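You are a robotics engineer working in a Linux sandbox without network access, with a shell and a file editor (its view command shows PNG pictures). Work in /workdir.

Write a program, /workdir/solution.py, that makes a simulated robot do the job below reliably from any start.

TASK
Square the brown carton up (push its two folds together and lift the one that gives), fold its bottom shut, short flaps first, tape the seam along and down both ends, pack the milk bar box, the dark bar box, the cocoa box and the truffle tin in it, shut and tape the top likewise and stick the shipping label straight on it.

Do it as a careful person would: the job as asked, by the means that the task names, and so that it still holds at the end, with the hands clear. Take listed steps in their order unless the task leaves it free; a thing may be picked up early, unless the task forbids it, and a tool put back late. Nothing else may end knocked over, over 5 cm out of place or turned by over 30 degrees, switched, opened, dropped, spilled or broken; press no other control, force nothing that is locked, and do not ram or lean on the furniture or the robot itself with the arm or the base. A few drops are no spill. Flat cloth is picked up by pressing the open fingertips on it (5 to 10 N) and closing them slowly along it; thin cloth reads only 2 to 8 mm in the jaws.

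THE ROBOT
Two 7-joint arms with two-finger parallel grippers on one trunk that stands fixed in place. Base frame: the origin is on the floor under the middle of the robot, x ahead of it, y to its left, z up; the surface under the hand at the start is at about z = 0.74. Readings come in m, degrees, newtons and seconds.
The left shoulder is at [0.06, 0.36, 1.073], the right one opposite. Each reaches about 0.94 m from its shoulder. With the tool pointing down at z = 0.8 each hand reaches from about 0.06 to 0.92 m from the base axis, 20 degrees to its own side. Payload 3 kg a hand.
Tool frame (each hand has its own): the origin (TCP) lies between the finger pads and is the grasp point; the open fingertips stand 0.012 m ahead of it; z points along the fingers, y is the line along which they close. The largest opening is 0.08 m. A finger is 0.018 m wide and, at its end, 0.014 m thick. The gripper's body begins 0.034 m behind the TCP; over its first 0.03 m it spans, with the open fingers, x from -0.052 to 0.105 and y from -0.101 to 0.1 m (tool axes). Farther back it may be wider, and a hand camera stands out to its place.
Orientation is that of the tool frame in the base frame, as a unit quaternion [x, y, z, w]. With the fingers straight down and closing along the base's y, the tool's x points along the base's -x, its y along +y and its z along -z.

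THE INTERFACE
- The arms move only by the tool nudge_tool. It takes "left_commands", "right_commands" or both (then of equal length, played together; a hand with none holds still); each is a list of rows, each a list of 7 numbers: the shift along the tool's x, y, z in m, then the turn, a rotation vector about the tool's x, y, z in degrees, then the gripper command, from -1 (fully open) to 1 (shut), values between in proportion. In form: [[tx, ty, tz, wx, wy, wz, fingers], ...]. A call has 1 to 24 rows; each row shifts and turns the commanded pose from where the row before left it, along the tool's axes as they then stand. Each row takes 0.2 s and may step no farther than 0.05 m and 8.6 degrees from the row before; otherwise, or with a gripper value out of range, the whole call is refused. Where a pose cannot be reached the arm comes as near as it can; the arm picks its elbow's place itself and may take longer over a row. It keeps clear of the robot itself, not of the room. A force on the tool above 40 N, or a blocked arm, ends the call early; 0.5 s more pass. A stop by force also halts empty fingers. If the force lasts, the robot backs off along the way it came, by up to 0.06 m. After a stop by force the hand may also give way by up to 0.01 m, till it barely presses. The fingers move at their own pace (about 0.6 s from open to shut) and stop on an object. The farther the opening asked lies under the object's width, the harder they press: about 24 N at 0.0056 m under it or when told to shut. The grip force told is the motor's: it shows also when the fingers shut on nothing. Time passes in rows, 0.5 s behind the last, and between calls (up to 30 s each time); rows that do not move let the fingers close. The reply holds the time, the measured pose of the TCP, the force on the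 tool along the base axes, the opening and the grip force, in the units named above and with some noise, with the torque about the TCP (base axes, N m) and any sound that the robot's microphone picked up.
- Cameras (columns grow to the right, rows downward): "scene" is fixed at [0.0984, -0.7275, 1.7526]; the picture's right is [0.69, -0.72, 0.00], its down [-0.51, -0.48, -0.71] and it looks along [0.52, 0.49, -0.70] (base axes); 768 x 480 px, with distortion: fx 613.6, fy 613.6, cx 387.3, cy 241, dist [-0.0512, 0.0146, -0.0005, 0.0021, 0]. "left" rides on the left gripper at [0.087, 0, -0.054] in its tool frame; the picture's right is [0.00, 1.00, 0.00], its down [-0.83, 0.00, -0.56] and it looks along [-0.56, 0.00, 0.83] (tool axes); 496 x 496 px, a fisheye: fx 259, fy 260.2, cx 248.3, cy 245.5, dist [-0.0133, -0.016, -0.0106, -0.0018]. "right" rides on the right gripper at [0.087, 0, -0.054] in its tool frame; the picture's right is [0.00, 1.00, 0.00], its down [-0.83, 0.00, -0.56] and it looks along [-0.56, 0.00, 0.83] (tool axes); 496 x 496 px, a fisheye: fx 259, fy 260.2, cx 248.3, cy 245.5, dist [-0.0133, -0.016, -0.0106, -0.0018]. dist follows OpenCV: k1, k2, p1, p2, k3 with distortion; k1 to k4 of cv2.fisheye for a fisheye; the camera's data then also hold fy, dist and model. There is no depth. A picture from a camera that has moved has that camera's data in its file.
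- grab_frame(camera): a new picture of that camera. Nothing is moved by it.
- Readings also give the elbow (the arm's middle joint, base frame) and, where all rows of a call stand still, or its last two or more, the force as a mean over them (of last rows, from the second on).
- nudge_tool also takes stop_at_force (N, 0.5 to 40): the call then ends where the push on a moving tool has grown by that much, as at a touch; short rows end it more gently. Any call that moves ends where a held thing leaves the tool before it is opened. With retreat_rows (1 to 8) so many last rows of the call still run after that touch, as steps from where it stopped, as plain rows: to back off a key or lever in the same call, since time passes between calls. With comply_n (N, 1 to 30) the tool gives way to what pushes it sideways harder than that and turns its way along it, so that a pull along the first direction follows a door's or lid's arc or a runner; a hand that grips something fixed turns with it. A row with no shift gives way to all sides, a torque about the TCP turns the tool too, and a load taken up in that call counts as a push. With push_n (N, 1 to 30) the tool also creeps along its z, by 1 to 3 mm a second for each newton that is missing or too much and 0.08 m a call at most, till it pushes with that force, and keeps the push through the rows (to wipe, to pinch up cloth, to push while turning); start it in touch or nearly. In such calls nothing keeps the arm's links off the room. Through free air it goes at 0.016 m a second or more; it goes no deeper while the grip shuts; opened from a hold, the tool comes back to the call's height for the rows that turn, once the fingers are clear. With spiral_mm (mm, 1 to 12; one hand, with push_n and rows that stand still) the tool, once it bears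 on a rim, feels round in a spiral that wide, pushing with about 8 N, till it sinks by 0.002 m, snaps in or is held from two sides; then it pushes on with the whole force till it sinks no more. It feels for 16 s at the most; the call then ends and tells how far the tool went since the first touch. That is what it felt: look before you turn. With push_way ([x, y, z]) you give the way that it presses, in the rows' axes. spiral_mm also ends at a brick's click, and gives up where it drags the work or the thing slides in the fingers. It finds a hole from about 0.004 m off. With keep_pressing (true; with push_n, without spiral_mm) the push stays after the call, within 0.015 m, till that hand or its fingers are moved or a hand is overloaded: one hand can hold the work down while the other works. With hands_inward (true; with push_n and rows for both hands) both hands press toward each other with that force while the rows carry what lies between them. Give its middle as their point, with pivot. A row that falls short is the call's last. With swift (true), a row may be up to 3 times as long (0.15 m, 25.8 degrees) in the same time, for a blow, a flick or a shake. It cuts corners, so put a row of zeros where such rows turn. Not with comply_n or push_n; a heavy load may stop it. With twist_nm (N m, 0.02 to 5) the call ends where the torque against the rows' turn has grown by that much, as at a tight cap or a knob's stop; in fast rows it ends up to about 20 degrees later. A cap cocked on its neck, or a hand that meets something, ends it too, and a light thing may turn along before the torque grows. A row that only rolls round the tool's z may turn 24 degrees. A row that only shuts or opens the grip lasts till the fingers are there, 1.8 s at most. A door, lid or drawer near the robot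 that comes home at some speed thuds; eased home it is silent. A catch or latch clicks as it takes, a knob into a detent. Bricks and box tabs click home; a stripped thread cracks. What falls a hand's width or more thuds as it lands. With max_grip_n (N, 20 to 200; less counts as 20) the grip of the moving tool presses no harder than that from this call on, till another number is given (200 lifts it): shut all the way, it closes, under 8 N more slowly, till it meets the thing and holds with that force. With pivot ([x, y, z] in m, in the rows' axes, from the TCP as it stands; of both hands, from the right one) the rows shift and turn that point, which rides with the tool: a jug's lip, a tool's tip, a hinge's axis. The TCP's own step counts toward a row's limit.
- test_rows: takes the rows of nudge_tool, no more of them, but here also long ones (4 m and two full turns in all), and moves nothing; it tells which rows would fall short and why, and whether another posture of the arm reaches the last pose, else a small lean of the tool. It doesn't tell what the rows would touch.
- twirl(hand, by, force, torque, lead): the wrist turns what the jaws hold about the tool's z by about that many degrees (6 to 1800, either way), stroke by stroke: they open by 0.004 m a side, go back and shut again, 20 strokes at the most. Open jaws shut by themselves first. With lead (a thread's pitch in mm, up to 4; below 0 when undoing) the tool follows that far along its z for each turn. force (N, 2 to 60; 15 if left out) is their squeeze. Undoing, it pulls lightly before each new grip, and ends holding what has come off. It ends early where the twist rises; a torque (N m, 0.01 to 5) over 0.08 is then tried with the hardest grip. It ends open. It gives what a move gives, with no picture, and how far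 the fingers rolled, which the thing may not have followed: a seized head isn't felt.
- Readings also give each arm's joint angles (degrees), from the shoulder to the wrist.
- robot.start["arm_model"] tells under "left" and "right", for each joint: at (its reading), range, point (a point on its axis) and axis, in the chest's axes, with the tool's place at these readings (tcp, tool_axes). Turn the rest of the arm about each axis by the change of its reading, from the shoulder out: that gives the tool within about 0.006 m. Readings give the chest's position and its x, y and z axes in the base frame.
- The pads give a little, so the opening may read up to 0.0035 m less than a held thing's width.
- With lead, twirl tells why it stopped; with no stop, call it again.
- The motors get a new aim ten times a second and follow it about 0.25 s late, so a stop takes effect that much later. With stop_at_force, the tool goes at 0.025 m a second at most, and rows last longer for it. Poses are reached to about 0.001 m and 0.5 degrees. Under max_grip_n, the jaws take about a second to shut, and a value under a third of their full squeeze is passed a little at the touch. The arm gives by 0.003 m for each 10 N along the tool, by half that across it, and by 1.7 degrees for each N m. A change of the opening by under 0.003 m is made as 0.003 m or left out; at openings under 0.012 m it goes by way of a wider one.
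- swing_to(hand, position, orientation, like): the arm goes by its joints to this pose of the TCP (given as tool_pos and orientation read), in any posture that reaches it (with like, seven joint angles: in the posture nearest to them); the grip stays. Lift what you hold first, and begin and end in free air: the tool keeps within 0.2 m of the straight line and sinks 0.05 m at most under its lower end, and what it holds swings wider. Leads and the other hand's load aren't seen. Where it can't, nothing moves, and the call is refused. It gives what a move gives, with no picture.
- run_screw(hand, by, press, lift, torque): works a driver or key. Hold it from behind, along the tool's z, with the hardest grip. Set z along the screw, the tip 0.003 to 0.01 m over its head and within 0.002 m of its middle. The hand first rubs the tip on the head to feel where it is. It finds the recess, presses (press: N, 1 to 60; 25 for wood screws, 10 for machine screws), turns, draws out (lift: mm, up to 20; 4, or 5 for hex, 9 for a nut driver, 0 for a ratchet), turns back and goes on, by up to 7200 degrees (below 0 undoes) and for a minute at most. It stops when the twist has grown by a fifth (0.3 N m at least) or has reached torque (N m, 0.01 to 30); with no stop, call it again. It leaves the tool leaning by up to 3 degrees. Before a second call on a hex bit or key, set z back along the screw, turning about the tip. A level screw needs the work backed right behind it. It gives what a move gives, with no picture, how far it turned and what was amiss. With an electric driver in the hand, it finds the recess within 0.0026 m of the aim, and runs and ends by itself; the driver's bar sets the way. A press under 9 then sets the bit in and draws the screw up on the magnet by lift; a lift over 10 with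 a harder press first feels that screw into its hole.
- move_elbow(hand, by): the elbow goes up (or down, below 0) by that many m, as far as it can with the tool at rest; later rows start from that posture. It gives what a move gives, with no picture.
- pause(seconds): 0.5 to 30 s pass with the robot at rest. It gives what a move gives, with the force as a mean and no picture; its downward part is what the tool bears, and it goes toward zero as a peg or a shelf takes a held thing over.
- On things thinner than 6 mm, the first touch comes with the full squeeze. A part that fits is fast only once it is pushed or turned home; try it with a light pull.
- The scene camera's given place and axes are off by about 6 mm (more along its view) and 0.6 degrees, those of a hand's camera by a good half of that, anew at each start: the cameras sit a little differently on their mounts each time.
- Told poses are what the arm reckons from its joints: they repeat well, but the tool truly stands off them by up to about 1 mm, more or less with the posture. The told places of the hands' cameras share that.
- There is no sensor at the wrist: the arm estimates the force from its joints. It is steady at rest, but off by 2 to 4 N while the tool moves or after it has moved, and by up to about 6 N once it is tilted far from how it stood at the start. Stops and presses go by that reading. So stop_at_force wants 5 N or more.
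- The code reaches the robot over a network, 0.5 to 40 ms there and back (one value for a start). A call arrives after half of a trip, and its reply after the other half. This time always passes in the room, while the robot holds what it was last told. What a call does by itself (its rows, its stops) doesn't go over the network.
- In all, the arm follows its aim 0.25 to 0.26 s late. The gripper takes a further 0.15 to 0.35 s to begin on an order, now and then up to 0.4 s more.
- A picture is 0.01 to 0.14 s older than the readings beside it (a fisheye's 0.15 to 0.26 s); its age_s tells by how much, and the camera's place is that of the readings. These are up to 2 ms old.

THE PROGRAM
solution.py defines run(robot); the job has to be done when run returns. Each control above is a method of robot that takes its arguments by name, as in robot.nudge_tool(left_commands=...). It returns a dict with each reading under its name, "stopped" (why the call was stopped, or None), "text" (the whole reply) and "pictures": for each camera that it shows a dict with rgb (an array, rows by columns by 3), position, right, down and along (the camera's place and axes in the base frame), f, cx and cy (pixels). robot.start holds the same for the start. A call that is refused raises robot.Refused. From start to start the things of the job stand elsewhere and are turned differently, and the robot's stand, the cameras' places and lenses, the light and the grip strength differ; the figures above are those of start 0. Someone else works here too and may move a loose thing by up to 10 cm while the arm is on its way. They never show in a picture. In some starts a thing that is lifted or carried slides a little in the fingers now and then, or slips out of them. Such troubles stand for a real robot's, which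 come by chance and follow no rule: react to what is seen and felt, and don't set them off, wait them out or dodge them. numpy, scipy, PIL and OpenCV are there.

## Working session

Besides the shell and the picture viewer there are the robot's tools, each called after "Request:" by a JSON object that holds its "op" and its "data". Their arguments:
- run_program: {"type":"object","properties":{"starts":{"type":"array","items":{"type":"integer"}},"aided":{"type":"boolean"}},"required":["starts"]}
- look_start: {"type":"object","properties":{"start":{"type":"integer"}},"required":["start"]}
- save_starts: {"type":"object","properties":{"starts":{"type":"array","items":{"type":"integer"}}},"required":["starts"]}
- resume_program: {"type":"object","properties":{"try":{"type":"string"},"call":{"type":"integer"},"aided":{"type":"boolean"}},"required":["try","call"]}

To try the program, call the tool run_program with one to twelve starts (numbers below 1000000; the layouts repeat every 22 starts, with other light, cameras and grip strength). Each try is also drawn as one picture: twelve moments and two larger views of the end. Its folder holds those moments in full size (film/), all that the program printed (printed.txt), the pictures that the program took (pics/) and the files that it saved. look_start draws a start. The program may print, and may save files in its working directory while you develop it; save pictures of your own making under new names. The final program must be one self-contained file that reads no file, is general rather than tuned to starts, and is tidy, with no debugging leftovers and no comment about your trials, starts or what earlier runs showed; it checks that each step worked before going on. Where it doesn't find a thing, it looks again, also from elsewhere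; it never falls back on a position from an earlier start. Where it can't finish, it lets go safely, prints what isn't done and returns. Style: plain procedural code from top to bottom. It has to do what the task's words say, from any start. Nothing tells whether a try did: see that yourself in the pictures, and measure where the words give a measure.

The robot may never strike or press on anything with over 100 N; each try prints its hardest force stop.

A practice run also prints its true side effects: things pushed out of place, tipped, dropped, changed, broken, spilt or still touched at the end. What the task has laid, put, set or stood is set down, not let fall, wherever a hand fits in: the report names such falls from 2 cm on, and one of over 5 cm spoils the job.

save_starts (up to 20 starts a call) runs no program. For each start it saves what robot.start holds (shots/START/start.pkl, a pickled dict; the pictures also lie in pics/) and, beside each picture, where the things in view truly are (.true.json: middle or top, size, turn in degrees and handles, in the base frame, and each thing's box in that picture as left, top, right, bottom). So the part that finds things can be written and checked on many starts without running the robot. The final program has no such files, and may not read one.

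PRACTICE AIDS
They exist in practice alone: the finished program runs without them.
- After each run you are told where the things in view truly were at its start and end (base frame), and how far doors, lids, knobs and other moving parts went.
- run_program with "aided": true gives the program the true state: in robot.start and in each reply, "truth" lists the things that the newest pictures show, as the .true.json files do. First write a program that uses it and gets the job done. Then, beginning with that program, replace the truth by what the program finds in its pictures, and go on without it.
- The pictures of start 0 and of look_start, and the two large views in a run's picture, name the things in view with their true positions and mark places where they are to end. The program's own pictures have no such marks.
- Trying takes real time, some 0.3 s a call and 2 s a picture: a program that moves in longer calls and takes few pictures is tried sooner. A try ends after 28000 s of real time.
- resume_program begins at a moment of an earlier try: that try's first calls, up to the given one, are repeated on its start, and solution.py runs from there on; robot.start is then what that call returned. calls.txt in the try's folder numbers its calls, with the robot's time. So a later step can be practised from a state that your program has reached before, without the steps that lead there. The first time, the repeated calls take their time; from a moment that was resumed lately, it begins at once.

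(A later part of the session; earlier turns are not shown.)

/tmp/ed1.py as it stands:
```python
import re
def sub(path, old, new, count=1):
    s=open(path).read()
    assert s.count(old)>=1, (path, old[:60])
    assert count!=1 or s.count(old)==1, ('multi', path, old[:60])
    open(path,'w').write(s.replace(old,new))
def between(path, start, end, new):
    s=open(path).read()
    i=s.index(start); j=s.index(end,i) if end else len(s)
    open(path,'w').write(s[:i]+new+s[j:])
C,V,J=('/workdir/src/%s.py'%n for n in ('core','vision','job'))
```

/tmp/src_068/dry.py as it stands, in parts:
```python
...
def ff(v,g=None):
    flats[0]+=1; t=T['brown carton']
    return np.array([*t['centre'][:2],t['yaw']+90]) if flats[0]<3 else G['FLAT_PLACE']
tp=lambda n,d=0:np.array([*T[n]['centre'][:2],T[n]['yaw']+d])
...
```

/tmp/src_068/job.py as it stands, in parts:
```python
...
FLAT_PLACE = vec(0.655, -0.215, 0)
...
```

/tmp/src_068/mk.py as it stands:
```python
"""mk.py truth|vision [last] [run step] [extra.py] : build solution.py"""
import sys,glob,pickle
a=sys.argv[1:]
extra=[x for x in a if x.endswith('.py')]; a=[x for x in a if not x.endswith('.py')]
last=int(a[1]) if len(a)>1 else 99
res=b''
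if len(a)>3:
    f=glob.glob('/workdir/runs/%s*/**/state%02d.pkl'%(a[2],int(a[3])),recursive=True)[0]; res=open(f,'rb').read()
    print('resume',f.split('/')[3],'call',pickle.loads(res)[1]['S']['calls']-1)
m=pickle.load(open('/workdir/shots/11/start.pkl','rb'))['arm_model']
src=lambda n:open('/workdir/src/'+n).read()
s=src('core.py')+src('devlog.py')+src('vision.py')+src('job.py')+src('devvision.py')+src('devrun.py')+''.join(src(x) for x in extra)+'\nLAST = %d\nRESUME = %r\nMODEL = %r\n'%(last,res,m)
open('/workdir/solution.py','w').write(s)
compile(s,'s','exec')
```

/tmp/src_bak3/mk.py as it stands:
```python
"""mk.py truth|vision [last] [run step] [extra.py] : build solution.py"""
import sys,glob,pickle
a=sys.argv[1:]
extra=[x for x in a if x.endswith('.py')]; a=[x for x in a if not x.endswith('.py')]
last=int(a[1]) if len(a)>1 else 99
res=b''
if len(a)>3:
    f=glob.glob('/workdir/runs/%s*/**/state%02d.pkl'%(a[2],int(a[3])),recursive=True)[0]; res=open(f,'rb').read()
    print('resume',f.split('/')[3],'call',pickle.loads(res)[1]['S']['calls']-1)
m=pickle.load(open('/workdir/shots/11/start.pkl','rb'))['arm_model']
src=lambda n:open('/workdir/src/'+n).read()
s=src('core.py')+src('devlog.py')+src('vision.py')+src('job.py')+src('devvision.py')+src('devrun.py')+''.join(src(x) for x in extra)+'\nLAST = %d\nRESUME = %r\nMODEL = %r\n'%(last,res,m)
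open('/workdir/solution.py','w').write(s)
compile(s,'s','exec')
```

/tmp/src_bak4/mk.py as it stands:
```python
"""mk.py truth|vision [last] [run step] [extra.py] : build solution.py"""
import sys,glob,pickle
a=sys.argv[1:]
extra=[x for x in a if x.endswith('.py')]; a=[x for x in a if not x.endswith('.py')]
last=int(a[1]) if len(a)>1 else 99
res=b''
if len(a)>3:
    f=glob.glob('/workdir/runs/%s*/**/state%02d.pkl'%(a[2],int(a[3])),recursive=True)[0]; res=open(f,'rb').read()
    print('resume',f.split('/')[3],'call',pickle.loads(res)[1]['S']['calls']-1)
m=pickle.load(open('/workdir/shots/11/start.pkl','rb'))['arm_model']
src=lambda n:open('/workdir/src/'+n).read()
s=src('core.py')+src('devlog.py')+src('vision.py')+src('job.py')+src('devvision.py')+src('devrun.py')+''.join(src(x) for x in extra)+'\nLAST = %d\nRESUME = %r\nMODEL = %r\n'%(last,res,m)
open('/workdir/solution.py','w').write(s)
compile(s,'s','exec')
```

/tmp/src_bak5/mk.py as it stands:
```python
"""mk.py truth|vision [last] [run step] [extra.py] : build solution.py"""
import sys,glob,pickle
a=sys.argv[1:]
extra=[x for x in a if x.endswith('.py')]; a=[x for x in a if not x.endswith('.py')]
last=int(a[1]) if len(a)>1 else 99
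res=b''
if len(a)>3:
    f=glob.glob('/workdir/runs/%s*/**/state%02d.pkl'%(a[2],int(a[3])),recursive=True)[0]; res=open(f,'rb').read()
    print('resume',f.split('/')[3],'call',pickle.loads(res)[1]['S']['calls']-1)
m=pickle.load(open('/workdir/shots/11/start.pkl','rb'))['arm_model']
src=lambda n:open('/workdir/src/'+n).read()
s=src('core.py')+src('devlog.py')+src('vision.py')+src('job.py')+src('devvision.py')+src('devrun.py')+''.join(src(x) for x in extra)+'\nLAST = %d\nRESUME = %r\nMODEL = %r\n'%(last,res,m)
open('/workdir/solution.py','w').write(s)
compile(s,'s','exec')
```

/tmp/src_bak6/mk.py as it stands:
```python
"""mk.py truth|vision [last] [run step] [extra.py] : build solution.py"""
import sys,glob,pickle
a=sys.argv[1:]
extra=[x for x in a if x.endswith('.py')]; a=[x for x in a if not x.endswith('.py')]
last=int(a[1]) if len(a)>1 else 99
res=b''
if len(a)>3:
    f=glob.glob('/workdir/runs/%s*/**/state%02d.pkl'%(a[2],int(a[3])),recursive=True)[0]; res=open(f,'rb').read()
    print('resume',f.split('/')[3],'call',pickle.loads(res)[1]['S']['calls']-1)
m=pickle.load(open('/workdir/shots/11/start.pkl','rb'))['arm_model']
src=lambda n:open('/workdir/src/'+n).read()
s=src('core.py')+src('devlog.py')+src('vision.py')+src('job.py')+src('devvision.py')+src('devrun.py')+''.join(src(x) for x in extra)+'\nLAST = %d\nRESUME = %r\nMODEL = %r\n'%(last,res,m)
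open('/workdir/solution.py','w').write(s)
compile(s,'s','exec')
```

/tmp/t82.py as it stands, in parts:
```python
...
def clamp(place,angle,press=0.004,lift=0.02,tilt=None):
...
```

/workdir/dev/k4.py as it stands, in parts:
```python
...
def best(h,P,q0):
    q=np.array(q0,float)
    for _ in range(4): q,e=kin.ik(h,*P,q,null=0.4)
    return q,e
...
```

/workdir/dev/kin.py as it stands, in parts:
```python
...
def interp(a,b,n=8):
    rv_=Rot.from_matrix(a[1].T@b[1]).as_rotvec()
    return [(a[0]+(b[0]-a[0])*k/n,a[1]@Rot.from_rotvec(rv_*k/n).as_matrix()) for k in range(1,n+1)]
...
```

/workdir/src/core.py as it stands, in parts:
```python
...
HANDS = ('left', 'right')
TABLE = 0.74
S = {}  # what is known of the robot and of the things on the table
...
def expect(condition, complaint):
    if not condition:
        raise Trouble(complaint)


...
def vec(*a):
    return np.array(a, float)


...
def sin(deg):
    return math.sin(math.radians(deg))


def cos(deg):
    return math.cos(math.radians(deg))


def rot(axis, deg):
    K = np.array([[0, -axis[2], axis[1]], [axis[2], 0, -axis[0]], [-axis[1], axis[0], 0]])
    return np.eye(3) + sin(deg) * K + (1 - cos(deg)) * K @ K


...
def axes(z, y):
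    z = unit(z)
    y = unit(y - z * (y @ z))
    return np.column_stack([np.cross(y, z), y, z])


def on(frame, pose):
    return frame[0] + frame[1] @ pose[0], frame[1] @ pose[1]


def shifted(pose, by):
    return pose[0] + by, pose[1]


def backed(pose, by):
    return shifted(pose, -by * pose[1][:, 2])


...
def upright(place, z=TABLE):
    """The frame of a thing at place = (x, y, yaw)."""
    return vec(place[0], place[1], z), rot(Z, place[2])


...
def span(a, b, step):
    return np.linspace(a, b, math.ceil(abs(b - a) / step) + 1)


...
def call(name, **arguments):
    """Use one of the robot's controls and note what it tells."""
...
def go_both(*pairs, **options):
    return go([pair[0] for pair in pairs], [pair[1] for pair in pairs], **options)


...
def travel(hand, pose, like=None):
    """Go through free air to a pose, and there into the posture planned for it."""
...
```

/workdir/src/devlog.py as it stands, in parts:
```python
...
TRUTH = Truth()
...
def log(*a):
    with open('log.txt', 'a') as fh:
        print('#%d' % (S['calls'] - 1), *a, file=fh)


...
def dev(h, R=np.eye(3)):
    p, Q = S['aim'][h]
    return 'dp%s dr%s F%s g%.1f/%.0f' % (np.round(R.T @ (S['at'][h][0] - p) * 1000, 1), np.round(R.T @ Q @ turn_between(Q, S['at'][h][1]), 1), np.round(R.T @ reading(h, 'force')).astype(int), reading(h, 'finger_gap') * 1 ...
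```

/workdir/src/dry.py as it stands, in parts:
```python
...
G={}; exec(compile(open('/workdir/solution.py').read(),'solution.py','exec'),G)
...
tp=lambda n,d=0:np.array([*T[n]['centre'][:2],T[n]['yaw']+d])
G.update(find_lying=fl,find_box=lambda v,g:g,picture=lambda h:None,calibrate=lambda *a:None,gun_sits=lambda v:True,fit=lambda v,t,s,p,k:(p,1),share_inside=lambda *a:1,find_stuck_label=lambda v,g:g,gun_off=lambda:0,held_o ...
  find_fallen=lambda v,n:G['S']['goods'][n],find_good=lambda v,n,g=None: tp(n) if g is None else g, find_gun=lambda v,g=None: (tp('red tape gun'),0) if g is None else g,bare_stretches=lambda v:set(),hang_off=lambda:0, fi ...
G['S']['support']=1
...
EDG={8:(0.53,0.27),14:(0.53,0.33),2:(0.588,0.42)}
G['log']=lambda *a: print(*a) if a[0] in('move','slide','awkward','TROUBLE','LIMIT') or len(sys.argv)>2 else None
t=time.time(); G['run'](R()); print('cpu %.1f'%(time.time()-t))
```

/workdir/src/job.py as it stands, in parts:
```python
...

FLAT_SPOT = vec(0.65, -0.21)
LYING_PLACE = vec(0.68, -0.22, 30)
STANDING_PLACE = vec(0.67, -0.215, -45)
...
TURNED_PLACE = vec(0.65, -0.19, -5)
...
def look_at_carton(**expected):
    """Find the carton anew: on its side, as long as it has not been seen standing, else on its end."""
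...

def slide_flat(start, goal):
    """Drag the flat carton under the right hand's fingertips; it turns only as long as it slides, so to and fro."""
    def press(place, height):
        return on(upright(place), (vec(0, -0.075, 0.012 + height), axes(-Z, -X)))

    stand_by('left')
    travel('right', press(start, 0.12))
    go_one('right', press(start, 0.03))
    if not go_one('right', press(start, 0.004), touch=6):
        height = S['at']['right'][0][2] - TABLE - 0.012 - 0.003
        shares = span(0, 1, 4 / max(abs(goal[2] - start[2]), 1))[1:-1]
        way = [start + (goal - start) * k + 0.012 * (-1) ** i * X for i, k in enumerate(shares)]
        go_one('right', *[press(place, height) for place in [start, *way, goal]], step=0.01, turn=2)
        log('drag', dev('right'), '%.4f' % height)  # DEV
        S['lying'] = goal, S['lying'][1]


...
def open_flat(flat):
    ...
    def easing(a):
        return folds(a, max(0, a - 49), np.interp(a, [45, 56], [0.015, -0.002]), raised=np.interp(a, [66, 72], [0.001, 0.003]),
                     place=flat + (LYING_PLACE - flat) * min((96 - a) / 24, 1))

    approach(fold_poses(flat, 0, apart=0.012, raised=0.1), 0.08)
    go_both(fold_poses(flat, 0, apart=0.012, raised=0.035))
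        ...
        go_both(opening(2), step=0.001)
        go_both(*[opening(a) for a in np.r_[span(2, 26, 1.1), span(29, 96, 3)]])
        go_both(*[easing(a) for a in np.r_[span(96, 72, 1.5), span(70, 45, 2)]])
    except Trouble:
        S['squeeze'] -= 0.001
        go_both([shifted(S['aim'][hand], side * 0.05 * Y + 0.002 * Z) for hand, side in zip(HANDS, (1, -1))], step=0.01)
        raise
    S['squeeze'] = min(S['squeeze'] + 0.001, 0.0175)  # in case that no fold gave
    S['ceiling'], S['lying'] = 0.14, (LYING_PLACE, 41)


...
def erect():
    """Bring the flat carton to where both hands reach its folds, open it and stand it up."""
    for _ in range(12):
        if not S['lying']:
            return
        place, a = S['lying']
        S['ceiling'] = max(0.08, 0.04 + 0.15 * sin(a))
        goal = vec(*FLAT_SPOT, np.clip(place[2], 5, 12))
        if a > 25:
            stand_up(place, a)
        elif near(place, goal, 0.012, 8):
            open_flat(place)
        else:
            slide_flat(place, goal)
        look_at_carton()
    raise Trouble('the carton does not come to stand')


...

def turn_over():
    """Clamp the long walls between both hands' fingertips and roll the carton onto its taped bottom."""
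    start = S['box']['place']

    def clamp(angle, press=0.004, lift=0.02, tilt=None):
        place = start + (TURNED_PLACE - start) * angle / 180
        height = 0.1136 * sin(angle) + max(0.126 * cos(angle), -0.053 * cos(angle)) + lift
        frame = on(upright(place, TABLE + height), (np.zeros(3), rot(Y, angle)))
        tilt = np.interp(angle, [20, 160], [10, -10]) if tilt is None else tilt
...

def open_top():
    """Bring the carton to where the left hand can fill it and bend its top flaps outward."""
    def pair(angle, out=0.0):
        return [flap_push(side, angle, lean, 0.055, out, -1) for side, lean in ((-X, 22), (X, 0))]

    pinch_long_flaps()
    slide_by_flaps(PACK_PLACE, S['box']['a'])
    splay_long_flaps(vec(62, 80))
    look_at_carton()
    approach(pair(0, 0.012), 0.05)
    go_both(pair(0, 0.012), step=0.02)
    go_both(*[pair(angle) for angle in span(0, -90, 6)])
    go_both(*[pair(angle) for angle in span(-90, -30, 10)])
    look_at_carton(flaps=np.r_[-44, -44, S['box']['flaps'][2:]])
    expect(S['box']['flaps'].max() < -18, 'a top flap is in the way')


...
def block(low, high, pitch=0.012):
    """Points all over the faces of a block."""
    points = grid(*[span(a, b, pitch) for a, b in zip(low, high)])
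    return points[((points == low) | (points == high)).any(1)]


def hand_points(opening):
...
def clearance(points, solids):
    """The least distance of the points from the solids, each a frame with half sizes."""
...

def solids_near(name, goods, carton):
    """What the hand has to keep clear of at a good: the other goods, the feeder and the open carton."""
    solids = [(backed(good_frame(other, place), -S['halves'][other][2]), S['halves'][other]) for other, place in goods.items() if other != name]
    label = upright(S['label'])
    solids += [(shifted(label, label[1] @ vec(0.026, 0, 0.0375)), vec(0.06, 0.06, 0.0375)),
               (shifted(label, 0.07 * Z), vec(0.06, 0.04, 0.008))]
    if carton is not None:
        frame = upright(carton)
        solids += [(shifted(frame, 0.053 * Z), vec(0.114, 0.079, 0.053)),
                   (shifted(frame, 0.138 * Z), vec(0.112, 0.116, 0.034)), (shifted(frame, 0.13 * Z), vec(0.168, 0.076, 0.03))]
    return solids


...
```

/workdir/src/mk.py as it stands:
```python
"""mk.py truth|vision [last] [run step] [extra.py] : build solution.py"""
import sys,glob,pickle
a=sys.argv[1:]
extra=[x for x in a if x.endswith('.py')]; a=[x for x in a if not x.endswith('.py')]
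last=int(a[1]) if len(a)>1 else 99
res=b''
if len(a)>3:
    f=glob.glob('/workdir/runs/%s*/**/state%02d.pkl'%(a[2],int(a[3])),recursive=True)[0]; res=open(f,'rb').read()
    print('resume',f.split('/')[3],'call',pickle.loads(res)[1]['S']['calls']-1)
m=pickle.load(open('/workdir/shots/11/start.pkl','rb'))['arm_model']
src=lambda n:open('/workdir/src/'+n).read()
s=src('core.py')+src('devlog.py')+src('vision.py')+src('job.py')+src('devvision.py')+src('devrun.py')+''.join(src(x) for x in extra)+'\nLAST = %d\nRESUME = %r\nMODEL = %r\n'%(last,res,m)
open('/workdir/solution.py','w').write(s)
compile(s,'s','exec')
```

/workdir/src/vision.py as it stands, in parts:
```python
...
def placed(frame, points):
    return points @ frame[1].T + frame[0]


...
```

```bash
cd /workdir; grep -h " clamp " runs/099_*/log.txt | cut -c1-170 | head -6; cat > /tmp/e.py <<'EOF'
exec(open('/tmp/ed1.py').read())
sub(J, """def slide_flat(start, goal):""", '''def clearest(places, points):
    """The first of the places whose points keep well clear of the label feeder, else the one that does so best."""
    return max(places, key=lambda place: min(clearance(points(place), feeder_solids()), 0.012))


def beside_feeder(place):
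    """A place for the lying carton, as much farther right as its left fold and the hand there need."""
    fold = block((-0.127, 0.1, 0.01), (0.127, 0.15, 0.05))
    return clearest([place - by * Y for by in span(0, 0.08, 0.01)], lambda place: placed(upright(place), fold))


def slide_flat(start, goal):''')
sub(J, "place=flat + (LYING_PLACE - flat) * min((96 - a) / 24, 1))\n\n", "place=flat + (goal - flat) * min((96 - a) / 24, 1))\n\n    goal = beside_feeder(LYING_PLACE)\n")
sub(J, "0.14, (LYING_PLACE, 41)", "0.14, (goal, 41)")
sub(J, "goal = vec(*FLAT_SPOT, np.clip(place[2], 5, 12))", "goal = vec(*beside_feeder(FLAT_PLACE)[:2], np.clip(place[2], 5, 12))")
sub(J, "FLAT_SPOT = vec(0.65, -0.21)", "FLAT_PLACE = vec(0.65, -0.21, 5)")
sub(J, '''def solids_near(name, goods, carton):''', '''def feeder_solids():
    label = upright(S['label'])
    return [(shifted(label, label[1] @ vec(0.026, 0, 0.0375)), vec(0.06, 0.06, 0.0375)), (shifted(label, 0.07 * Z), vec(0.06, 0.04, 0.008))]


def solids_near(name, goods, carton):''')
sub(J, '''    label = upright(S['label'])
    solids += [(shifted(label, label[1] @ vec(0.026, 0, 0.0375)), vec(0.06, 0.06, 0.0375)),
               (shifted(label, 0.07 * Z), vec(0.06, 0.04, 0.008))]
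''', '''    solids += feeder_solids()
''')
between(J, "def turn_over():", "def open_top():", '''def clamp(place, angle, tilt, press=0.004, lift=0.02):
    """Both hands' fingertips, tilted toward its taped end, against the long walls of the carton that is rolled by an angle."""
    height = 0.1136 * sin(angle) + max(0.126 * cos(angle), -0.053 * cos(angle)) + lift
    frame = on(upright(place, TABLE + height), (np.zeros(3), rot(Y, angle)))
    pair = []
    for side in (1, -1):
        z, x = -side * cos(tilt) * Y - sin(tilt) * Z, side * sin(tilt) * Y - cos(tilt) * Z
        edge = 0.009 * np.sign(tilt)
        tip = vec(0, side * (0.0785 - press), edge - 0.008) + edge * x
        pair.append(on(frame, (tip - 0.012 * z, axes(z, np.cross(z, x)))))
    return pair


def turn_over():
    """Clamp the carton between both hands, take it clear of the feeder and roll it onto its taped bottom."""
    def roll(place):
        return [*[clamp(place, 0, tilt) for tilt in span(48, 10, 3)],
                *[clamp(place, angle, np.interp(angle, [20, 150, 180], [10, -10, -18])) for angle in span(0, 180, 4.5)],
                *[clamp(place, 180, tilt) for tilt in span(-18, -25, 2)]]

    def sweep(place):
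        return np.vstack([placed(pair[0], hand_points(0.08)) for pair in [*roll(place), clamp(place, 180, -25, -0.02, 0)]])

    def check_clamp():
        spread, asked = (np.linalg.norm(poses['left'][0] - poses['right'][0]) for poses in (S['at'], S['aim']))
        log('clamp %.1f' % (1e3 * (spread - asked)), dev('left'), dev('right'))  # DEV
        expect(spread - asked > 0.002, 'the carton is not between the hands')

    if S['box']['floored']:
        return
    start, place = S['box']['place'], clearest([TURNED_PLACE + k * vec(0, -0.02, 4) for k in range(6)], sweep)
    log('turn at', place)  # DEV
    wide = clamp(start, 0, 48, -0.025, 0)
    S['jaws'].update(left=0.08, right=0.08)
    for hand, pose, like in zip(HANDS, wide, ((28, 55, 0, 60, 45, 61, -101), (1, 18, 0, 122, 65, 42, -124))):
        travel(hand, shifted(pose, 0.17 * Z), like=like)
    go_both(wide)
    go_both(clamp(start, 0, 48, lift=0), step=0.004)
    check_clamp()
    go_both(clamp(start, 0, 48), step=0.005)
    go_both(*[clamp(start + (place - start) * k, 0, 48) for k in span(0, 1, 0.1)])
    check_clamp()
    go_both(*roll(place))
    S['box'].update(place=place, floored=True, flaps=vec(0, 0, 0, 0))
    go_both(clamp(place, 180, -25, lift=0.001), step=0.004)
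    check_clamp()  # DEV
    go_both(clamp(place, 180, -25, -0.02, 0.001), step=0.005)
    go_both([backed(S['aim'][hand], 0.04) for hand in HANDS])
    S['ceiling'] = 0.2
    look_at_carton()


''')
EOF
python3 /tmp/e.py; python3 src/mk.py vision; cat > /tmp/t83.py <<'EOF'
import re,sys
src=open('/workdir/src/dry.py').read()
L=eval(sys.argv[2]); sys.argv=['x',sys.argv[1]]
src=src.replace("find_label=lambda v,g=None:tp('shipping label',90)","find_label=lambda v,g=None:np.array(L,float)").replace("in('move','slide',","in('turn at','swing',").replace("t=time.time(); G['run']","G['expect']=(lambda e:lambda c,m:e(c or 'between' in m,m))(G['expect'])\nt=time.time(); G['run']")
exec(src)
print(G['beside_feeder'](G['FLAT_PLACE']),G['beside_feeder'](G['LYING_PLACE']))
EOF
for L in "(0.88,0.1,0)" "(0.77,0.013,3)" "(0.76,-0.05,0)" "(0.8,-0.05,-20)"; do echo "== $L"; python3 /tmp/t83.py 2 "$L" 2>&1 | cut -c1-170 | tail -14; done
```

```text
#274 clamp dp[ 2.8  4.6 -0.2] dr[-0.   0.   0.3] F[1 7 0] g79.5/0 dp[-0.3 -3.  -0.2] dr[ 0.1 -0.1  0.3] F[-2 -8 -1] g79.9/0
#299 clamp dp[2.  3.6 0.5] dr[0.1 0.1 0.4] F[7 9 1] g80.0/0 dp[-0.8 -4.   0.1] dr[0.  0.1 0.3] F[ -4 -10   0] g80.0/0
#308 clamp dp[3.  3.6 0.1] dr[-0.1  0.  -0. ] F[2 5 0] g80.0/0 dp[-0.6 -3.8  0.4] dr[ 0.1 -0.  -0. ] F[-4 -7  2] g79.7/1
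#340 clamp dp[3.2 4.4 0.2] dr[0.1 0.  0.1] F[ 5 10  2] g80.0/0 dp[-0.3 -3.2  0.6] dr[0.2 0.  0. ] F[-5 -6  2] g79.6/1
#255 clamp dp[2.  5.2 0.6] dr[-0.   0.1  0.2] F[ 3  8 -1] g80.1/0 dp[-2.  -4.   0.3] dr[0.  0.  0.1] F[ 3 -7 -2] g80.1/0
#257 clamp dp[2.  3.7 1.3] dr[ 0.1  0.  -0.2] F[ 3  8 -2] g79.6/0 dp[-1.8 -3.5 -0.1] dr[ 0.3  0.2 -0.2] F[-1 -8  4] g80.1/0
== (0.88,0.1,0)
awkward []
swing right [ 0.55  -0.36   1.058] [  1 -17 -10 154 123  45 -56] [-34 -19  24 155 125  54 -50]
swing right [ 0.734 -0.428  1.092] [-58  32  45  98  58  67  51] [-23  24   2  97  75  81  46]
LIMIT right [-5, -14, 29, 170, 145, 73, -66]
swing left [0.5  0.4  1.08] [-61 -30  50 136  25  66 -25] [ -5 -18   0 137   0  61  -5]
turn at [ 0.65 -0.19 -5.  ]
swing left [ 0.722 -0.088  1.04 ] [  6  53  35  57  14  67 -85] [ 25  49   0  55  43  74 -94]
swing left [ 0.493 -0.016  1.099] [-22  -1  63 117   2  55  -5] [ 40   0   0 117   0  55  -4]
LIMIT left [-33, 33, 47, 108, -11, 20, -208]
swing left [ 0.538 -0.053  1.099] [-11  15  56 104 -15  59   5] [ 40   9   0 104   0  58  -4]
swing left [0.75  0.1   1.015] [ 42  27 -28 106 -61   4  -7] [ 59  32 -45 111 -26  -1 -34]
The carton is packed, taped and labelled.
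cpu 3.0
[ 0.65 -0.21  5.  ] [ 0.68 -0.22 30.  ]
== (0.77,0.013,3)
TROUBLE pack:1838 < attempt:1950 the dark bar box could not be packed
pack: the dark bar box could not be packed
TROUBLE pack:1838 < attempt:1950 the dark bar box could not be packed
pack: the dark bar box could not be packed
TROUBLE pack:1838 < attempt:1950 the dark bar box could not be packed
pack: the dark bar box could not be packed
TROUBLE pack:1838 < attempt:1950 the dark bar box could not be packed
pack: the dark bar box could not be packed
TROUBLE pack:1838 < attempt:1950 the dark bar box could not be packed
pack: the dark bar box could not be packed
TROUBLE pack:1838 < attempt:1950 the dark bar box could not be packed
Not done: packing the dark bar box, packing the cocoa box, packing the truffle tin, folding the short top flaps, sliding the carton back, folding the long top flaps, tapi
cpu 91.8
[ 0.65 -0.22  5.  ] [ 0.68 -0.23 30.  ]
== (0.76,-0.05,0)
   !! short left 0.026 ['open_flat:940', 'erect:996'] [ 0.64  -0.241  0.914] [46, 69, 0, 32, 0, 77, -32]
swing right [ 0.55  -0.44   1.058] [ -5 -13 -16 151 110  53 -51] [-41 -14  17 151 112  60 -49]
swing right [ 0.734 -0.428  1.092] [-58  32  45  98  58  67  51] [-23  24   2  97  75  81  46]
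LIMIT right [-5, -14, 29, 170, 145, 73, -66]
swing left [ 0.538 -0.053  1.159] [-19  17  67  97 -17  68   7] [40  7  0 97  0 66 -4]
turn at [ 0.65 -0.29 15.  ]
LIMIT left [-7, 96, 84, 75, 113, -2, -59]
swing left [ 0.493 -0.016  1.099] [-50  12  95 117 -14  56   6] [ 40   0   0 117   0  55  -4]
LIMIT left [-33, 33, 47, 108, -11, 20, -208]
swing left [ 0.538 -0.053  1.099] [-11  15  56 104 -15  59   5] [ 40   9   0 104   0  58  -4]
swing left [ 0.63  -0.05   1.015] [ 55  20 -20 110 -70  23   9] [ 92  35 -61 115 -26   7 -18]
The carton is packed, taped and labelled.
cpu 5.3
[ 0.65 -0.29  5.  ] [ 0.68 -0.3  30.  ]
== (0.8,-0.05,-20)
   !! short left 0.006 ['open_flat:939', 'erect:996'] [ 0.636 -0.214  0.892] [43, 71, 7, 31, -7, 78, -32]
   !! short left 0.020 ['open_flat:940', 'erect:996'] [ 0.64  -0.231  0.914] [45, 70, 0, 31, 0, 78, -32]
swing right [ 0.55  -0.36   1.058] [  2 -17 -11 154 123  45 -56] [-34 -19  24 155 125  54 -50]
swing right [ 0.734 -0.428  1.092] [-58  32  45  98  58  67  51] [-23  24   2  97  75  81  46]
LIMIT right [-5, -14, 29, 170, 145, 73, -66]
swing left [ 0.538 -0.053  1.159] [-17  16  65  97 -16  68   6] [40  7  0 97  0 66 -4]
turn at [ 0.65 -0.27 11.  ]
swing left [ 0.493 -0.016  1.099] [-50  12  95 117 -14  56   5] [ 40   0   0 117   0  55  -4]
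LIMIT left [-33, 33, 47, 108, -11, 20, -208]
swing left [ 0.538 -0.053  1.099] [-11  15  56 104 -15  59   5] [ 40   9   0 104   0  58  -4]
swing left [ 0.678 -0.006  1.015] [ 48  25 -27 108 -70  -5  -8] [ 59  26 -36 115 -32  -9 -42]
The carton is packed, taped and labelled.
cpu 4.9
[ 0.65 -0.28  5.  ] [ 0.68 -0.22 30.  ]
```

```bash
cd /workdir; cat > /tmp/e.py <<'EOF'
exec(open('/tmp/ed1.py').read())
sub(J, """    go_both(*roll(place))
    S['box'].update(place=place, floored=True, flaps=vec(0, 0, 0, 0))
    go_both(clamp(place, 180, -25, lift=0.001), step=0.004)
    check_clamp()  # DEV
""", """    go_both(*roll(place))
    check_clamp()
    S['box'].update(place=place, floored=True, flaps=vec(0, 0, 0, 0))
    go_both(clamp(place, 180, -25, lift=0.001), step=0.004)
""")
EOF
python3 /tmp/e.py; python3 src/mk.py vision
```

```text
(no output)
```

Request:
{"op": "run_program", "data": {"starts": [20,10], "aided": true}}

```text
start 20: the program ran to its end; ended at 1061 s after 635 calls; force stops 0; side effects: none; picture: runs/101_start20/film.png
truly, at the start (base frame, m): brown carton middle [0.702, -0.209, 0.742], turned -99.0 degrees; milk bar box middle [0.655, 0.274, 0.758], turned -174.0 degrees; brown carton inside top [0.658, -0.202, 0.818], turned -99.0 degrees; dark bar box middle [0.67, 0.136, 0.758], turned 54.0 degrees; cocoa box middle [0.809, 0.252, 0.758], turned 133.0 degrees; truffle tin middle [0.666, 0.011, 0.758], turned 23.0 degrees; shipping label middle [0.77, 0.013, 0.815], turned -87.0 degrees; brown carton left bottom flap middle [0.623, -0.161, 0.748], turned to 0.0 degrees (shut 90.0, open 0.0); brown carton front bottom flap middle [0.614, -0.195, 0.742], turned to 0.0 degrees (shut 90.0, open 0.0); brown carton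 back bottom flap middle [0.59, -0.343, 0.751], turned to 0.0 degrees (shut 90.0, open 0.0); brown carton left wall middle [0.707, -0.175, 0.748], turned to 2.0 degrees (shut 90.0, open 0.0); brown carton back wall middle [0.677, -0.357, 0.751], turned to 178.0 degrees (shut 90.0, open 0.0); brown carton left top flap middle [0.791, -0.188, 0.748], turned to 0.0 degrees (shut 90.0, open 0.0); brown carton front top flap middle [0.789, -0.224, 0.742], turned to 0.0 degrees (shut 90.0, open 0.0); brown carton back top flap middle [0.765, -0.372, 0.751], turned to 0.0 degrees (shut 90.0, open 0.0); label feeder middle [0.796, 0.014, 0.777], turned -87.0 degrees
truly, at the end (base frame, m): brown carton middle [0.665, -0.273, 0.792], turned 162.0 degrees; shipping label middle [0.697, -0.166, 0.845], turned -109.0 degrees; brown carton front top flap middle [0.677, -0.237, 0.843], turned to 90.1 degrees (shut 90.0, open 0.0); brown carton right top flap middle [0.616, -0.175, 0.839], turned to 89.8 degrees (shut 90.0, open 0.0); brown carton back top flap middle [0.694, -0.161, 0.843], turned to 90.1 degrees (shut 90.0, open 0.0); brown carton left top flap middle [0.755, -0.223, 0.839], turned to 89.8 degrees (shut 90.0, open 0.0); brown carton right wall middle [0.579, -0.164, 0.792], turned to 87.5 degrees (shut 90.0, open 0.0); brown carton back wall middle [0.706, -0.125, 0.792], turned to 92.5 degrees (shut 90.0, open 0.0); label feeder middle [0.796, 0.014, 0.777], turned -87.0 degrees
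truly, parts that move: brown carton left bottom flap turns from 90 (shut) to 0 (open) degrees: 0 at the start, -0.7 to 122 on the way, 89.7 at the end; brown carton front bottom flap turns from 90 (shut) to 0 (open) degrees: 0 at the start, -61.2 to 90.3 on the way, 90 at the end; brown carton back bottom flap turns from 90 (shut) to 0 (open) degrees: 0 at the start, -61.3 to 90.3 on the way, 90 at the end; brown carton left wall turns from 90 (shut) to 0 (open) degrees: 2 at the start, 2 to 135 on the way, 87.5 at the end; brown carton back wall turns from 90 (shut) to 0 (open) degrees: 178 at the start, 45 to 178 on the way, 92.5 at the end; brown carton left top flap turns from 90 (shut) to 0 (open) degrees: 0 at the start, -89.3 to 129.6 on the way, 89.8 at the end; brown carton front top flap turns from 90 (shut) to 0 (open) degrees: 0 at the start, -79.8 to 90.3 on the way, 90.1 at the end; brown carton back top flap turns from 90 (shut) to 0 (open) degrees: 0 at the start, -60 to 90.3 on the way, 90.1 at the end
The carton is packed, taped and labelled.

start 10: the program ran to its end; ended at 685 s after 452 calls; force stops 4, the hardest at 51 N; side effects: none; picture: runs/101_start10/film.png
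truly, at the start (base frame, m): brown carton middle [0.674, -0.276, 0.742], turned -73.0 degrees; milk bar box middle [0.638, -0.048, 0.758], turned 84.0 degrees; brown carton inside top [0.631, -0.289, 0.818], turned -73.0 degrees; dark bar box middle [0.624, 0.053, 0.758], turned -14.0 degrees; cocoa box middle [0.665, 0.183, 0.758], turned -142.0 degrees; truffle tin middle [0.873, 0.094, 0.758], turned -27.0 degrees; shipping label middle [0.849, -0.039, 0.815], turned -99.0 degrees; brown carton left bottom flap middle [0.583, -0.267, 0.748], turned to 0.0 degrees (shut 90.0, open 0.0); brown carton front bottom flap middle [0.589, -0.302, 0.742], turned to 0.0 degrees (shut 90.0, open 0.0); brown carton back bottom flap middle [0.633, -0.445, 0.751], turned to 0.0 degrees (shut 90.0, open 0.0); brown carton left wall middle [0.664, -0.242, 0.748], turned to 2.0 degrees (shut 90.0, open 0.0); brown carton back wall middle [0.718, -0.419, 0.751], turned to 178.0 degrees (shut 90.0, open 0.0); brown carton right bottom flap middle [0.647, -0.478, 0.744], turned to -0.0 degrees (shut 90.0, open 0.0); brown carton right wall middle [0.728, -0.453, 0.744], turned to 2.0 degrees (shut 90.0, open 0.0); brown carton left top flap middle [0.745, -0.217, 0.748], turned to 0.0 degrees (shut 90.0, open 0.0); brown carton front top flap middle [0.759, -0.25, 0.742], turned to 0.0 degrees (shut 90.0, open 0.0)
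truly, at the end (base frame, m): brown carton middle [0.68, -0.283, 0.866], turned -4.0 degrees; milk bar box middle [0.744, 0.084, 0.758], turned 76.0 degrees; brown carton inside top [0.685, -0.206, 0.911], turned -4.0 degrees; dark bar box middle [0.602, 0.084, 0.758], turned -44.0 degrees; cocoa box middle [0.665, 0.183, 0.758], turned -142.0 degrees; truffle tin middle [0.87, 0.154, 0.758], turned -60.0 degrees; shipping label middle [0.849, -0.039, 0.815], turned -99.0 degrees; brown carton left bottom flap middle [0.615, -0.203, 0.913], turned to 89.8 degrees (shut 90.0, open 0.0); brown carton left wall middle [0.577, -0.198, 0.866], turned to 87.4 degrees (shut 90.0, open 0.0); brown carton front bottom flap middle [0.682, -0.244, 0.917], turned to 90.1 degrees (shut 90.0, open 0.0); brown carton back bottom flap middle [0.694, -0.168, 0.917], turned to 90.1 degrees (shut 90.0, open 0.0); brown carton back wall middle [0.697, -0.13, 0.866], turned to 92.6 degrees (shut 90.0, open 0.0); brown carton left top flap middle [0.577, -0.198, 0.782], turned to -0.1 degrees (shut 90.0, open 0.0); brown carton right bottom flap middle [0.762, -0.21, 0.913], turned to 89.8 degrees (shut 90.0, open 0.0); brown carton front top flap middle [0.68, -0.282, 0.778], turned to 1.5 degrees (shut 90.0, open 0.0); brown carton back top flap middle [0.697, -0.129, 0.778], turned to -1.4 degrees (shut 90.0, open 0.0)
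truly, parts that move: brown carton left bottom flap turns from 90 (shut) to 0 (open) degrees: 0 at the start, -0.4 to 123.9 on the way, 89.8 at the end; brown carton front bottom flap turns from 90 (shut) to 0 (open) degrees: 0 at the start, -61.7 to 90.3 on the way, 90.1 at the end; brown carton back bottom flap turns from 90 (shut) to 0 (open) degrees: 0 at the start, -61.5 to 90.3 on the way, 90.1 at the end; brown carton left wall turns from 90 (shut) to 0 (open) degrees: 2 at the start, 2 to 134.3 on the way, 87.4 at the end; brown carton back wall turns from 90 (shut) to 0 (open) degrees: 178 at the start, 45.7 to 178 on the way, 92.6 at the end; brown carton right bottom flap turns from 90 (shut) to 0 (open) degrees: -0 at the start, -0 to 129.9 on the way, 89.8 at the end; brown carton right wall turns from 90 (shut) to 0 (open) degrees: 2 at the start, 2 to 134.3 on the way, 87.4 at the end; brown carton left top flap turns from 90 (shut) to 0 (open) degrees: 0 at the start, -0.1 to 0 on the way, -0.1 at the end
make_room: a move was stopped: stopped in row 1 (left hand): the held thing left the tool; the commanded pose is now the measured one
make_room: a move was stopped: stopped in row 6 (left hand): the held thing left the tool; the commanded pose is now the measured one
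open_top: a move was stopped: stopped in row 3 (left hand): the force on the tool passed its limit at 48 N (the readings are from after the stop); the commanded pose is now the measured one
open_top: a move was stopped: stopped in row 3 (left hand): the force on the tool passed its limit at 51 N (the readings are from after the stop); the commanded pose is now the measured one
open_top: a move was stopped: stopped in row 3 (left hand): the force on the tool passed its limit at 45 N (the readings are from after the stop); the commanded pose is now the measured one
open_top: a move was stopped: stopped in row 3 (left hand): the force on the tool passed its limit at 50 N (the readings are from after the stop); the commanded pose is now the measured one
open_top: the right arm cannot reach a pose
open_top: the right arm cannot reach a pose
open_top: the right arm cannot reach a pose
open_top: the right arm cannot reach a pose
Not done: opening its top, packing the milk bar box, packing the dark bar box, packing the cocoa box, packing the truffle tin, folding the short top flaps, sliding the carton back, folding the long top flaps, taping the top, sticking the label on.
```

```bash
cd /workdir; for r in 101_start20 101_start10; do echo $r; awk '/=== step 7/{f=1} /=== step 9/{f=0} f' runs/$r/log.txt | grep -v "MOVED brown" | head -16 | cut -c1-210; done; ls runs/101_start10/film
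```

```text
101_start20
#289 === step 7 turning the carton over t=480
#289 turn at [ 0.65 -0.25  7.  ]
#293 clamp 8.2 dp[2.7 3.9 1.4] dr[ 0.1 -0.2  0.2] F[3 9 0] g80.1/0 dp[-0.1 -3.8 -0.2] dr[-0.2  0.1 -0.1] F[-3 -9  3] g79.5/0
#295 clamp 8.1 dp[1.2 3.4 0.2] dr[-0.  -0.   0.1] F[0 8 2] g80.1/0 dp[ 0.7 -4.7  0.1] dr[-0.5 -0.2 -0.1] F[ 0 -7  3] g79.5/0
#298 clamp 8.5 dp[1.7 3.3 0.7] dr[-0.1 -0.1  0.2] F[ 0 10  2] g80.1/0 dp[ 1.1 -5.4  0.9] dr[-0.2 -0.1 -0.1] F[ 0 -8  2] g79.5/0
#309 box (0.646 -0.251 7) e(-2.9 -0.2 0.3) q0.92 a93 [ 2 -2 -1 -1] true a88 [0, 0, 1, 1]
#309 === step 8 opening its top t=526
#322 swing left [ 0.493 -0.016  1.099] [-50  10  94 117 -12  56   4] [ 40   0   0 117   0  55  -4]
#328 box (0.643 -0.163 -35) e(0.2 -0.6 0.0) q0.85 a92 [ -1   2 -27 -39] true a88 [0, 0, -28, -39]
#341 box (0.644 -0.169 -38) e(-0.6 -0.1 0.5) q0.84 a92 [-44 -40 -27 -39] true a88 [-45, -44, -28, -39]
101_start10
#328 === step 7 turning the carton over t=524
#328 turn at [ 0.65 -0.19 -5.  ]
#332 clamp 7.7 dp[1.5 4.1 0.4] dr[0.1 0.1 0.1] F[2 7 2] g80.1/0 dp[-0.4 -3.4 -0.1] dr[-0.1  0.1  0. ] F[-4 -8  0] g80.1/0
#334 clamp 7.8 dp[ 1.5  4.2 -0.1] dr[ 0.2 -0.2 -0.1] F[2 7 2] g80.1/0 dp[ 0.3 -3.5  0.4] dr[ 0.2 -0.2 -0.3] F[-1 -8 -1] g80.1/0
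#337 clamp 7.8 dp[1.1 3.4 0.3] dr[-0.  -0.1 -0.2] F[0 8 2] g80.1/0 dp[-0.6 -4.4  0.5] dr[ 0.3  0.1 -0.3] F[-2 -9 -1] g80.1/0
#348 box (0.675 -0.192 -5) e(-1.8 0.5 -0.1) q0.93 a87 [ 1 -3  2  1] true a87 [0, 0, 0, 1]
#348 === step 8 opening its top t=570
#352 >> stopped in row 3 (left hand): the force on the tool passed its limit at 48 N (the readings are from after the stop); the commanded pose is now the measured one
#352 TROUBLE expect:23 < go:188 < go_both:202 < pinch_long_flaps:1011 < open_top:1505 < attempt:1950 a move was stopped: stopped in row 3 (left hand): the force on the tool passed its limit at 48 N (the reading
#352 dp[0. 0. 0.] dr[0. 0. 0.] F[1 0 5] g39.9/0 [ 31  32  13  98 -34  35  61] dp[0. 0. 0.] dr[0. 0. 0.] F[ 2 -1  2] g39.9/0 [ 9 49 -7 60  9 89  8]
#353 KB=90 KT=-2 FB=90 FT=2 LB=90 LT=-0 LW=87 RB=90 RT=0 {'brown': ([0.67, -0.273, 0.866], -5.0, 90), 'milk ': ([0.744, 0.084, 0.758], 76.0, 0), 'dark ': ([0.602, 0.084, 0.758], -44.0, 0), 'cocoa': ([0.665, 0.1
#366 box (0.678 -0.195 -5) e(-1.8 1.6 -0.0) q0.92 a87 [ 1 -2  3  0] true a87 [0, 0, -1, 2]
#370 >> stopped in row 3 (left hand): the force on the tool passed its limit at 51 N (the readings are from after the stop); the commanded pose is now the measured one
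#370 TROUBLE expect:23 < go:188 < go_both:202 < pinch_long_flaps:1011 < open_top:1505 < attempt:1950 a move was stopped: stopped in row 3 (left hand): the force on the tool passed its limit at 51 N (the reading
#370 dp[0. 0. 0.] dr[0. 0. 0.] F[0 2 5] g39.8/0 [ 33  33  10  97 -33  36  60] dp[0. 0. 0.] dr[0. 0. 0.] F[-1  0  5] g39.9/0 [ 6 50 -3 59  6 90  8]
#371 KB=90 KT=-1 FB=90 FT=2 LB=90 LT=-0 LW=87 RT=0 {'brown': ([0.673, -0.277, 0.866], -5.0, 90), 'milk ': ([0.744, 0.084, 0.758], 76.0, 0), 'dark ': ([0.602, 0.084, 0.758], -44.0, 0), 'cocoa': ([0.665, 0.183, 0
00_0s.png
01_40s.png
02_69s.png
03_110s.png
04_147s.png
05_205s.png
06_289s.png
07_408s.png
08_563s.png
09_620s.png
10_665s.png
11_685s.png
```

```bash
cd /workdir; cat > src/x11.py <<'EOF'


def carton_now(tag):
    call('grab_frame', camera='scene'); t, k = TRUTH['brown carton'], TRUTH['brown carton back wall']
    c = (vec(*t['centre']) + k['centre']) / 2; mid = (S['at']['left'][0] + S['at']['right'][0]) / 2
    log(tag, 'centre', c, 'hands', mid, 'age %.0f %.0f' % (S['reply']['time_s'] - t['t'], S['reply']['time_s'] - k['t']), 'flap', TRUTH['brown carton front bottom flap']['centre'], dev('left'), dev('right'))


_go_both = go_both


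def go_both(*pairs, **options):
    if S.get('phase') != 7 or 'turn_over' != __import__('sys')._getframe(1).f_code.co_name:
        return _go_both(*pairs, **options)
    for i in range(0, len(pairs), 7):
        _go_both(*pairs[i:i + 7], **options)
        carton_now('%d/%d' % (i, len(pairs)))
EOF
python3 src/mk.py vision 8 101_start10 7 x11.py
```

```text
resume 101_start10 call 328
```

Request:
{"op": "resume_program", "data": {"try": "101_start10", "call": 328, "aided": true}}

```text
start 10: the program ran to its end; ended at 626 s after 86 calls; force stops 1, the hardest at 40 N; side effects: none; picture: runs/102_start10/film.png
truly, at the start (base frame, m): brown carton middle [0.674, -0.276, 0.742], turned -73.0 degrees; milk bar box middle [0.638, -0.048, 0.758], turned 84.0 degrees; brown carton inside top [0.631, -0.289, 0.818], turned -73.0 degrees; dark bar box middle [0.624, 0.053, 0.758], turned -14.0 degrees; cocoa box middle [0.665, 0.183, 0.758], turned -142.0 degrees; truffle tin middle [0.873, 0.094, 0.758], turned -27.0 degrees; shipping label middle [0.849, -0.039, 0.815], turned -99.0 degrees; brown carton left bottom flap middle [0.583, -0.267, 0.748], turned to 0.0 degrees (shut 90.0, open 0.0); brown carton front bottom flap middle [0.589, -0.302, 0.742], turned to 0.0 degrees (shut 90.0, open 0.0); brown carton back bottom flap middle [0.633, -0.445, 0.751], turned to 0.0 degrees (shut 90.0, open 0.0); brown carton left wall middle [0.664, -0.242, 0.748], turned to 2.0 degrees (shut 90.0, open 0.0); brown carton back wall middle [0.718, -0.419, 0.751], turned to 178.0 degrees (shut 90.0, open 0.0); brown carton right bottom flap middle [0.647, -0.478, 0.744], turned to -0.0 degrees (shut 90.0, open 0.0); brown carton right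 wall middle [0.728, -0.453, 0.744], turned to 2.0 degrees (shut 90.0, open 0.0); brown carton left top flap middle [0.745, -0.217, 0.748], turned to 0.0 degrees (shut 90.0, open 0.0); brown carton front top flap middle [0.759, -0.25, 0.742], turned to 0.0 degrees (shut 90.0, open 0.0)
truly, at the end (base frame, m): brown carton middle [0.68, -0.27, 0.866], turned -5.0 degrees; milk bar box middle [0.744, 0.084, 0.758], turned 76.0 degrees; brown carton inside top [0.687, -0.194, 0.911], turned -5.0 degrees; dark bar box middle [0.602, 0.084, 0.758], turned -44.0 degrees; cocoa box middle [0.665, 0.183, 0.758], turned -142.0 degrees; truffle tin middle [0.87, 0.154, 0.758], turned -60.0 degrees; shipping label middle [0.849, -0.039, 0.815], turned -99.0 degrees; brown carton left bottom flap middle [0.616, -0.189, 0.913], turned to 89.7 degrees (shut 90.0, open 0.0); brown carton front bottom flap middle [0.683, -0.232, 0.917], turned to 90.1 degrees (shut 90.0, open 0.0); brown carton left wall middle [0.578, -0.184, 0.866], turned to 87.5 degrees (shut 90.0, open 0.0); brown carton back bottom flap middle [0.696, -0.156, 0.917], turned to 89.9 degrees (shut 90.0, open 0.0); brown carton back wall middle [0.7, -0.118, 0.866], turned to 92.5 degrees (shut 90.0, open 0.0); brown carton right bottom flap middle [0.763, -0.199, 0.913], turned to 89.7 degrees (shut 90.0, open 0.0); brown carton left top flap middle [0.578, -0.184, 0.782], turned to -0.1 degrees (shut 90.0, open 0.0); brown carton front top flap middle [0.68, -0.27, 0.778], turned to 0.7 degrees (shut 90.0, open 0.0); brown carton back top flap middle [0.7, -0.118, 0.778], turned to 0.4 degrees (shut 90.0, open 0.0)
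truly, parts that move: brown carton left bottom flap turns from 90 (shut) to 0 (open) degrees: 0 at the start, -0.4 to 123.9 on the way, 89.7 at the end; brown carton front bottom flap turns from 90 (shut) to 0 (open) degrees: 0 at the start, -61.7 to 90.3 on the way, 90.1 at the end; brown carton back bottom flap turns from 90 (shut) to 0 (open) degrees: 0 at the start, -61.5 to 90.3 on the way, 89.9 at the end; brown carton left wall turns from 90 (shut) to 0 (open) degrees: 2 at the start, 2 to 134.3 on the way, 87.5 at the end; brown carton back wall turns from 90 (shut) to 0 (open) degrees: 178 at the start, 45.7 to 178 on the way, 92.5 at the end; brown carton right bottom flap turns from 90 (shut) to 0 (open) degrees: -0 at the start, -0 to 129.9 on the way, 89.7 at the end; brown carton right wall turns from 90 (shut) to 0 (open) degrees: 2 at the start, 2 to 134.3 on the way, 87.5 at the end; brown carton left top flap turns from 90 (shut) to 0 (open) degrees: 0 at the start, -0.1 to 0 on the way, -0.1 at the end
turn_over: a move was stopped: stopped in row 6 (left hand): the force on the tool passed its limit at 40 N (the readings are from after the stop); the commanded pose is now the measured one
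The carton is packed, taped and labelled.
```

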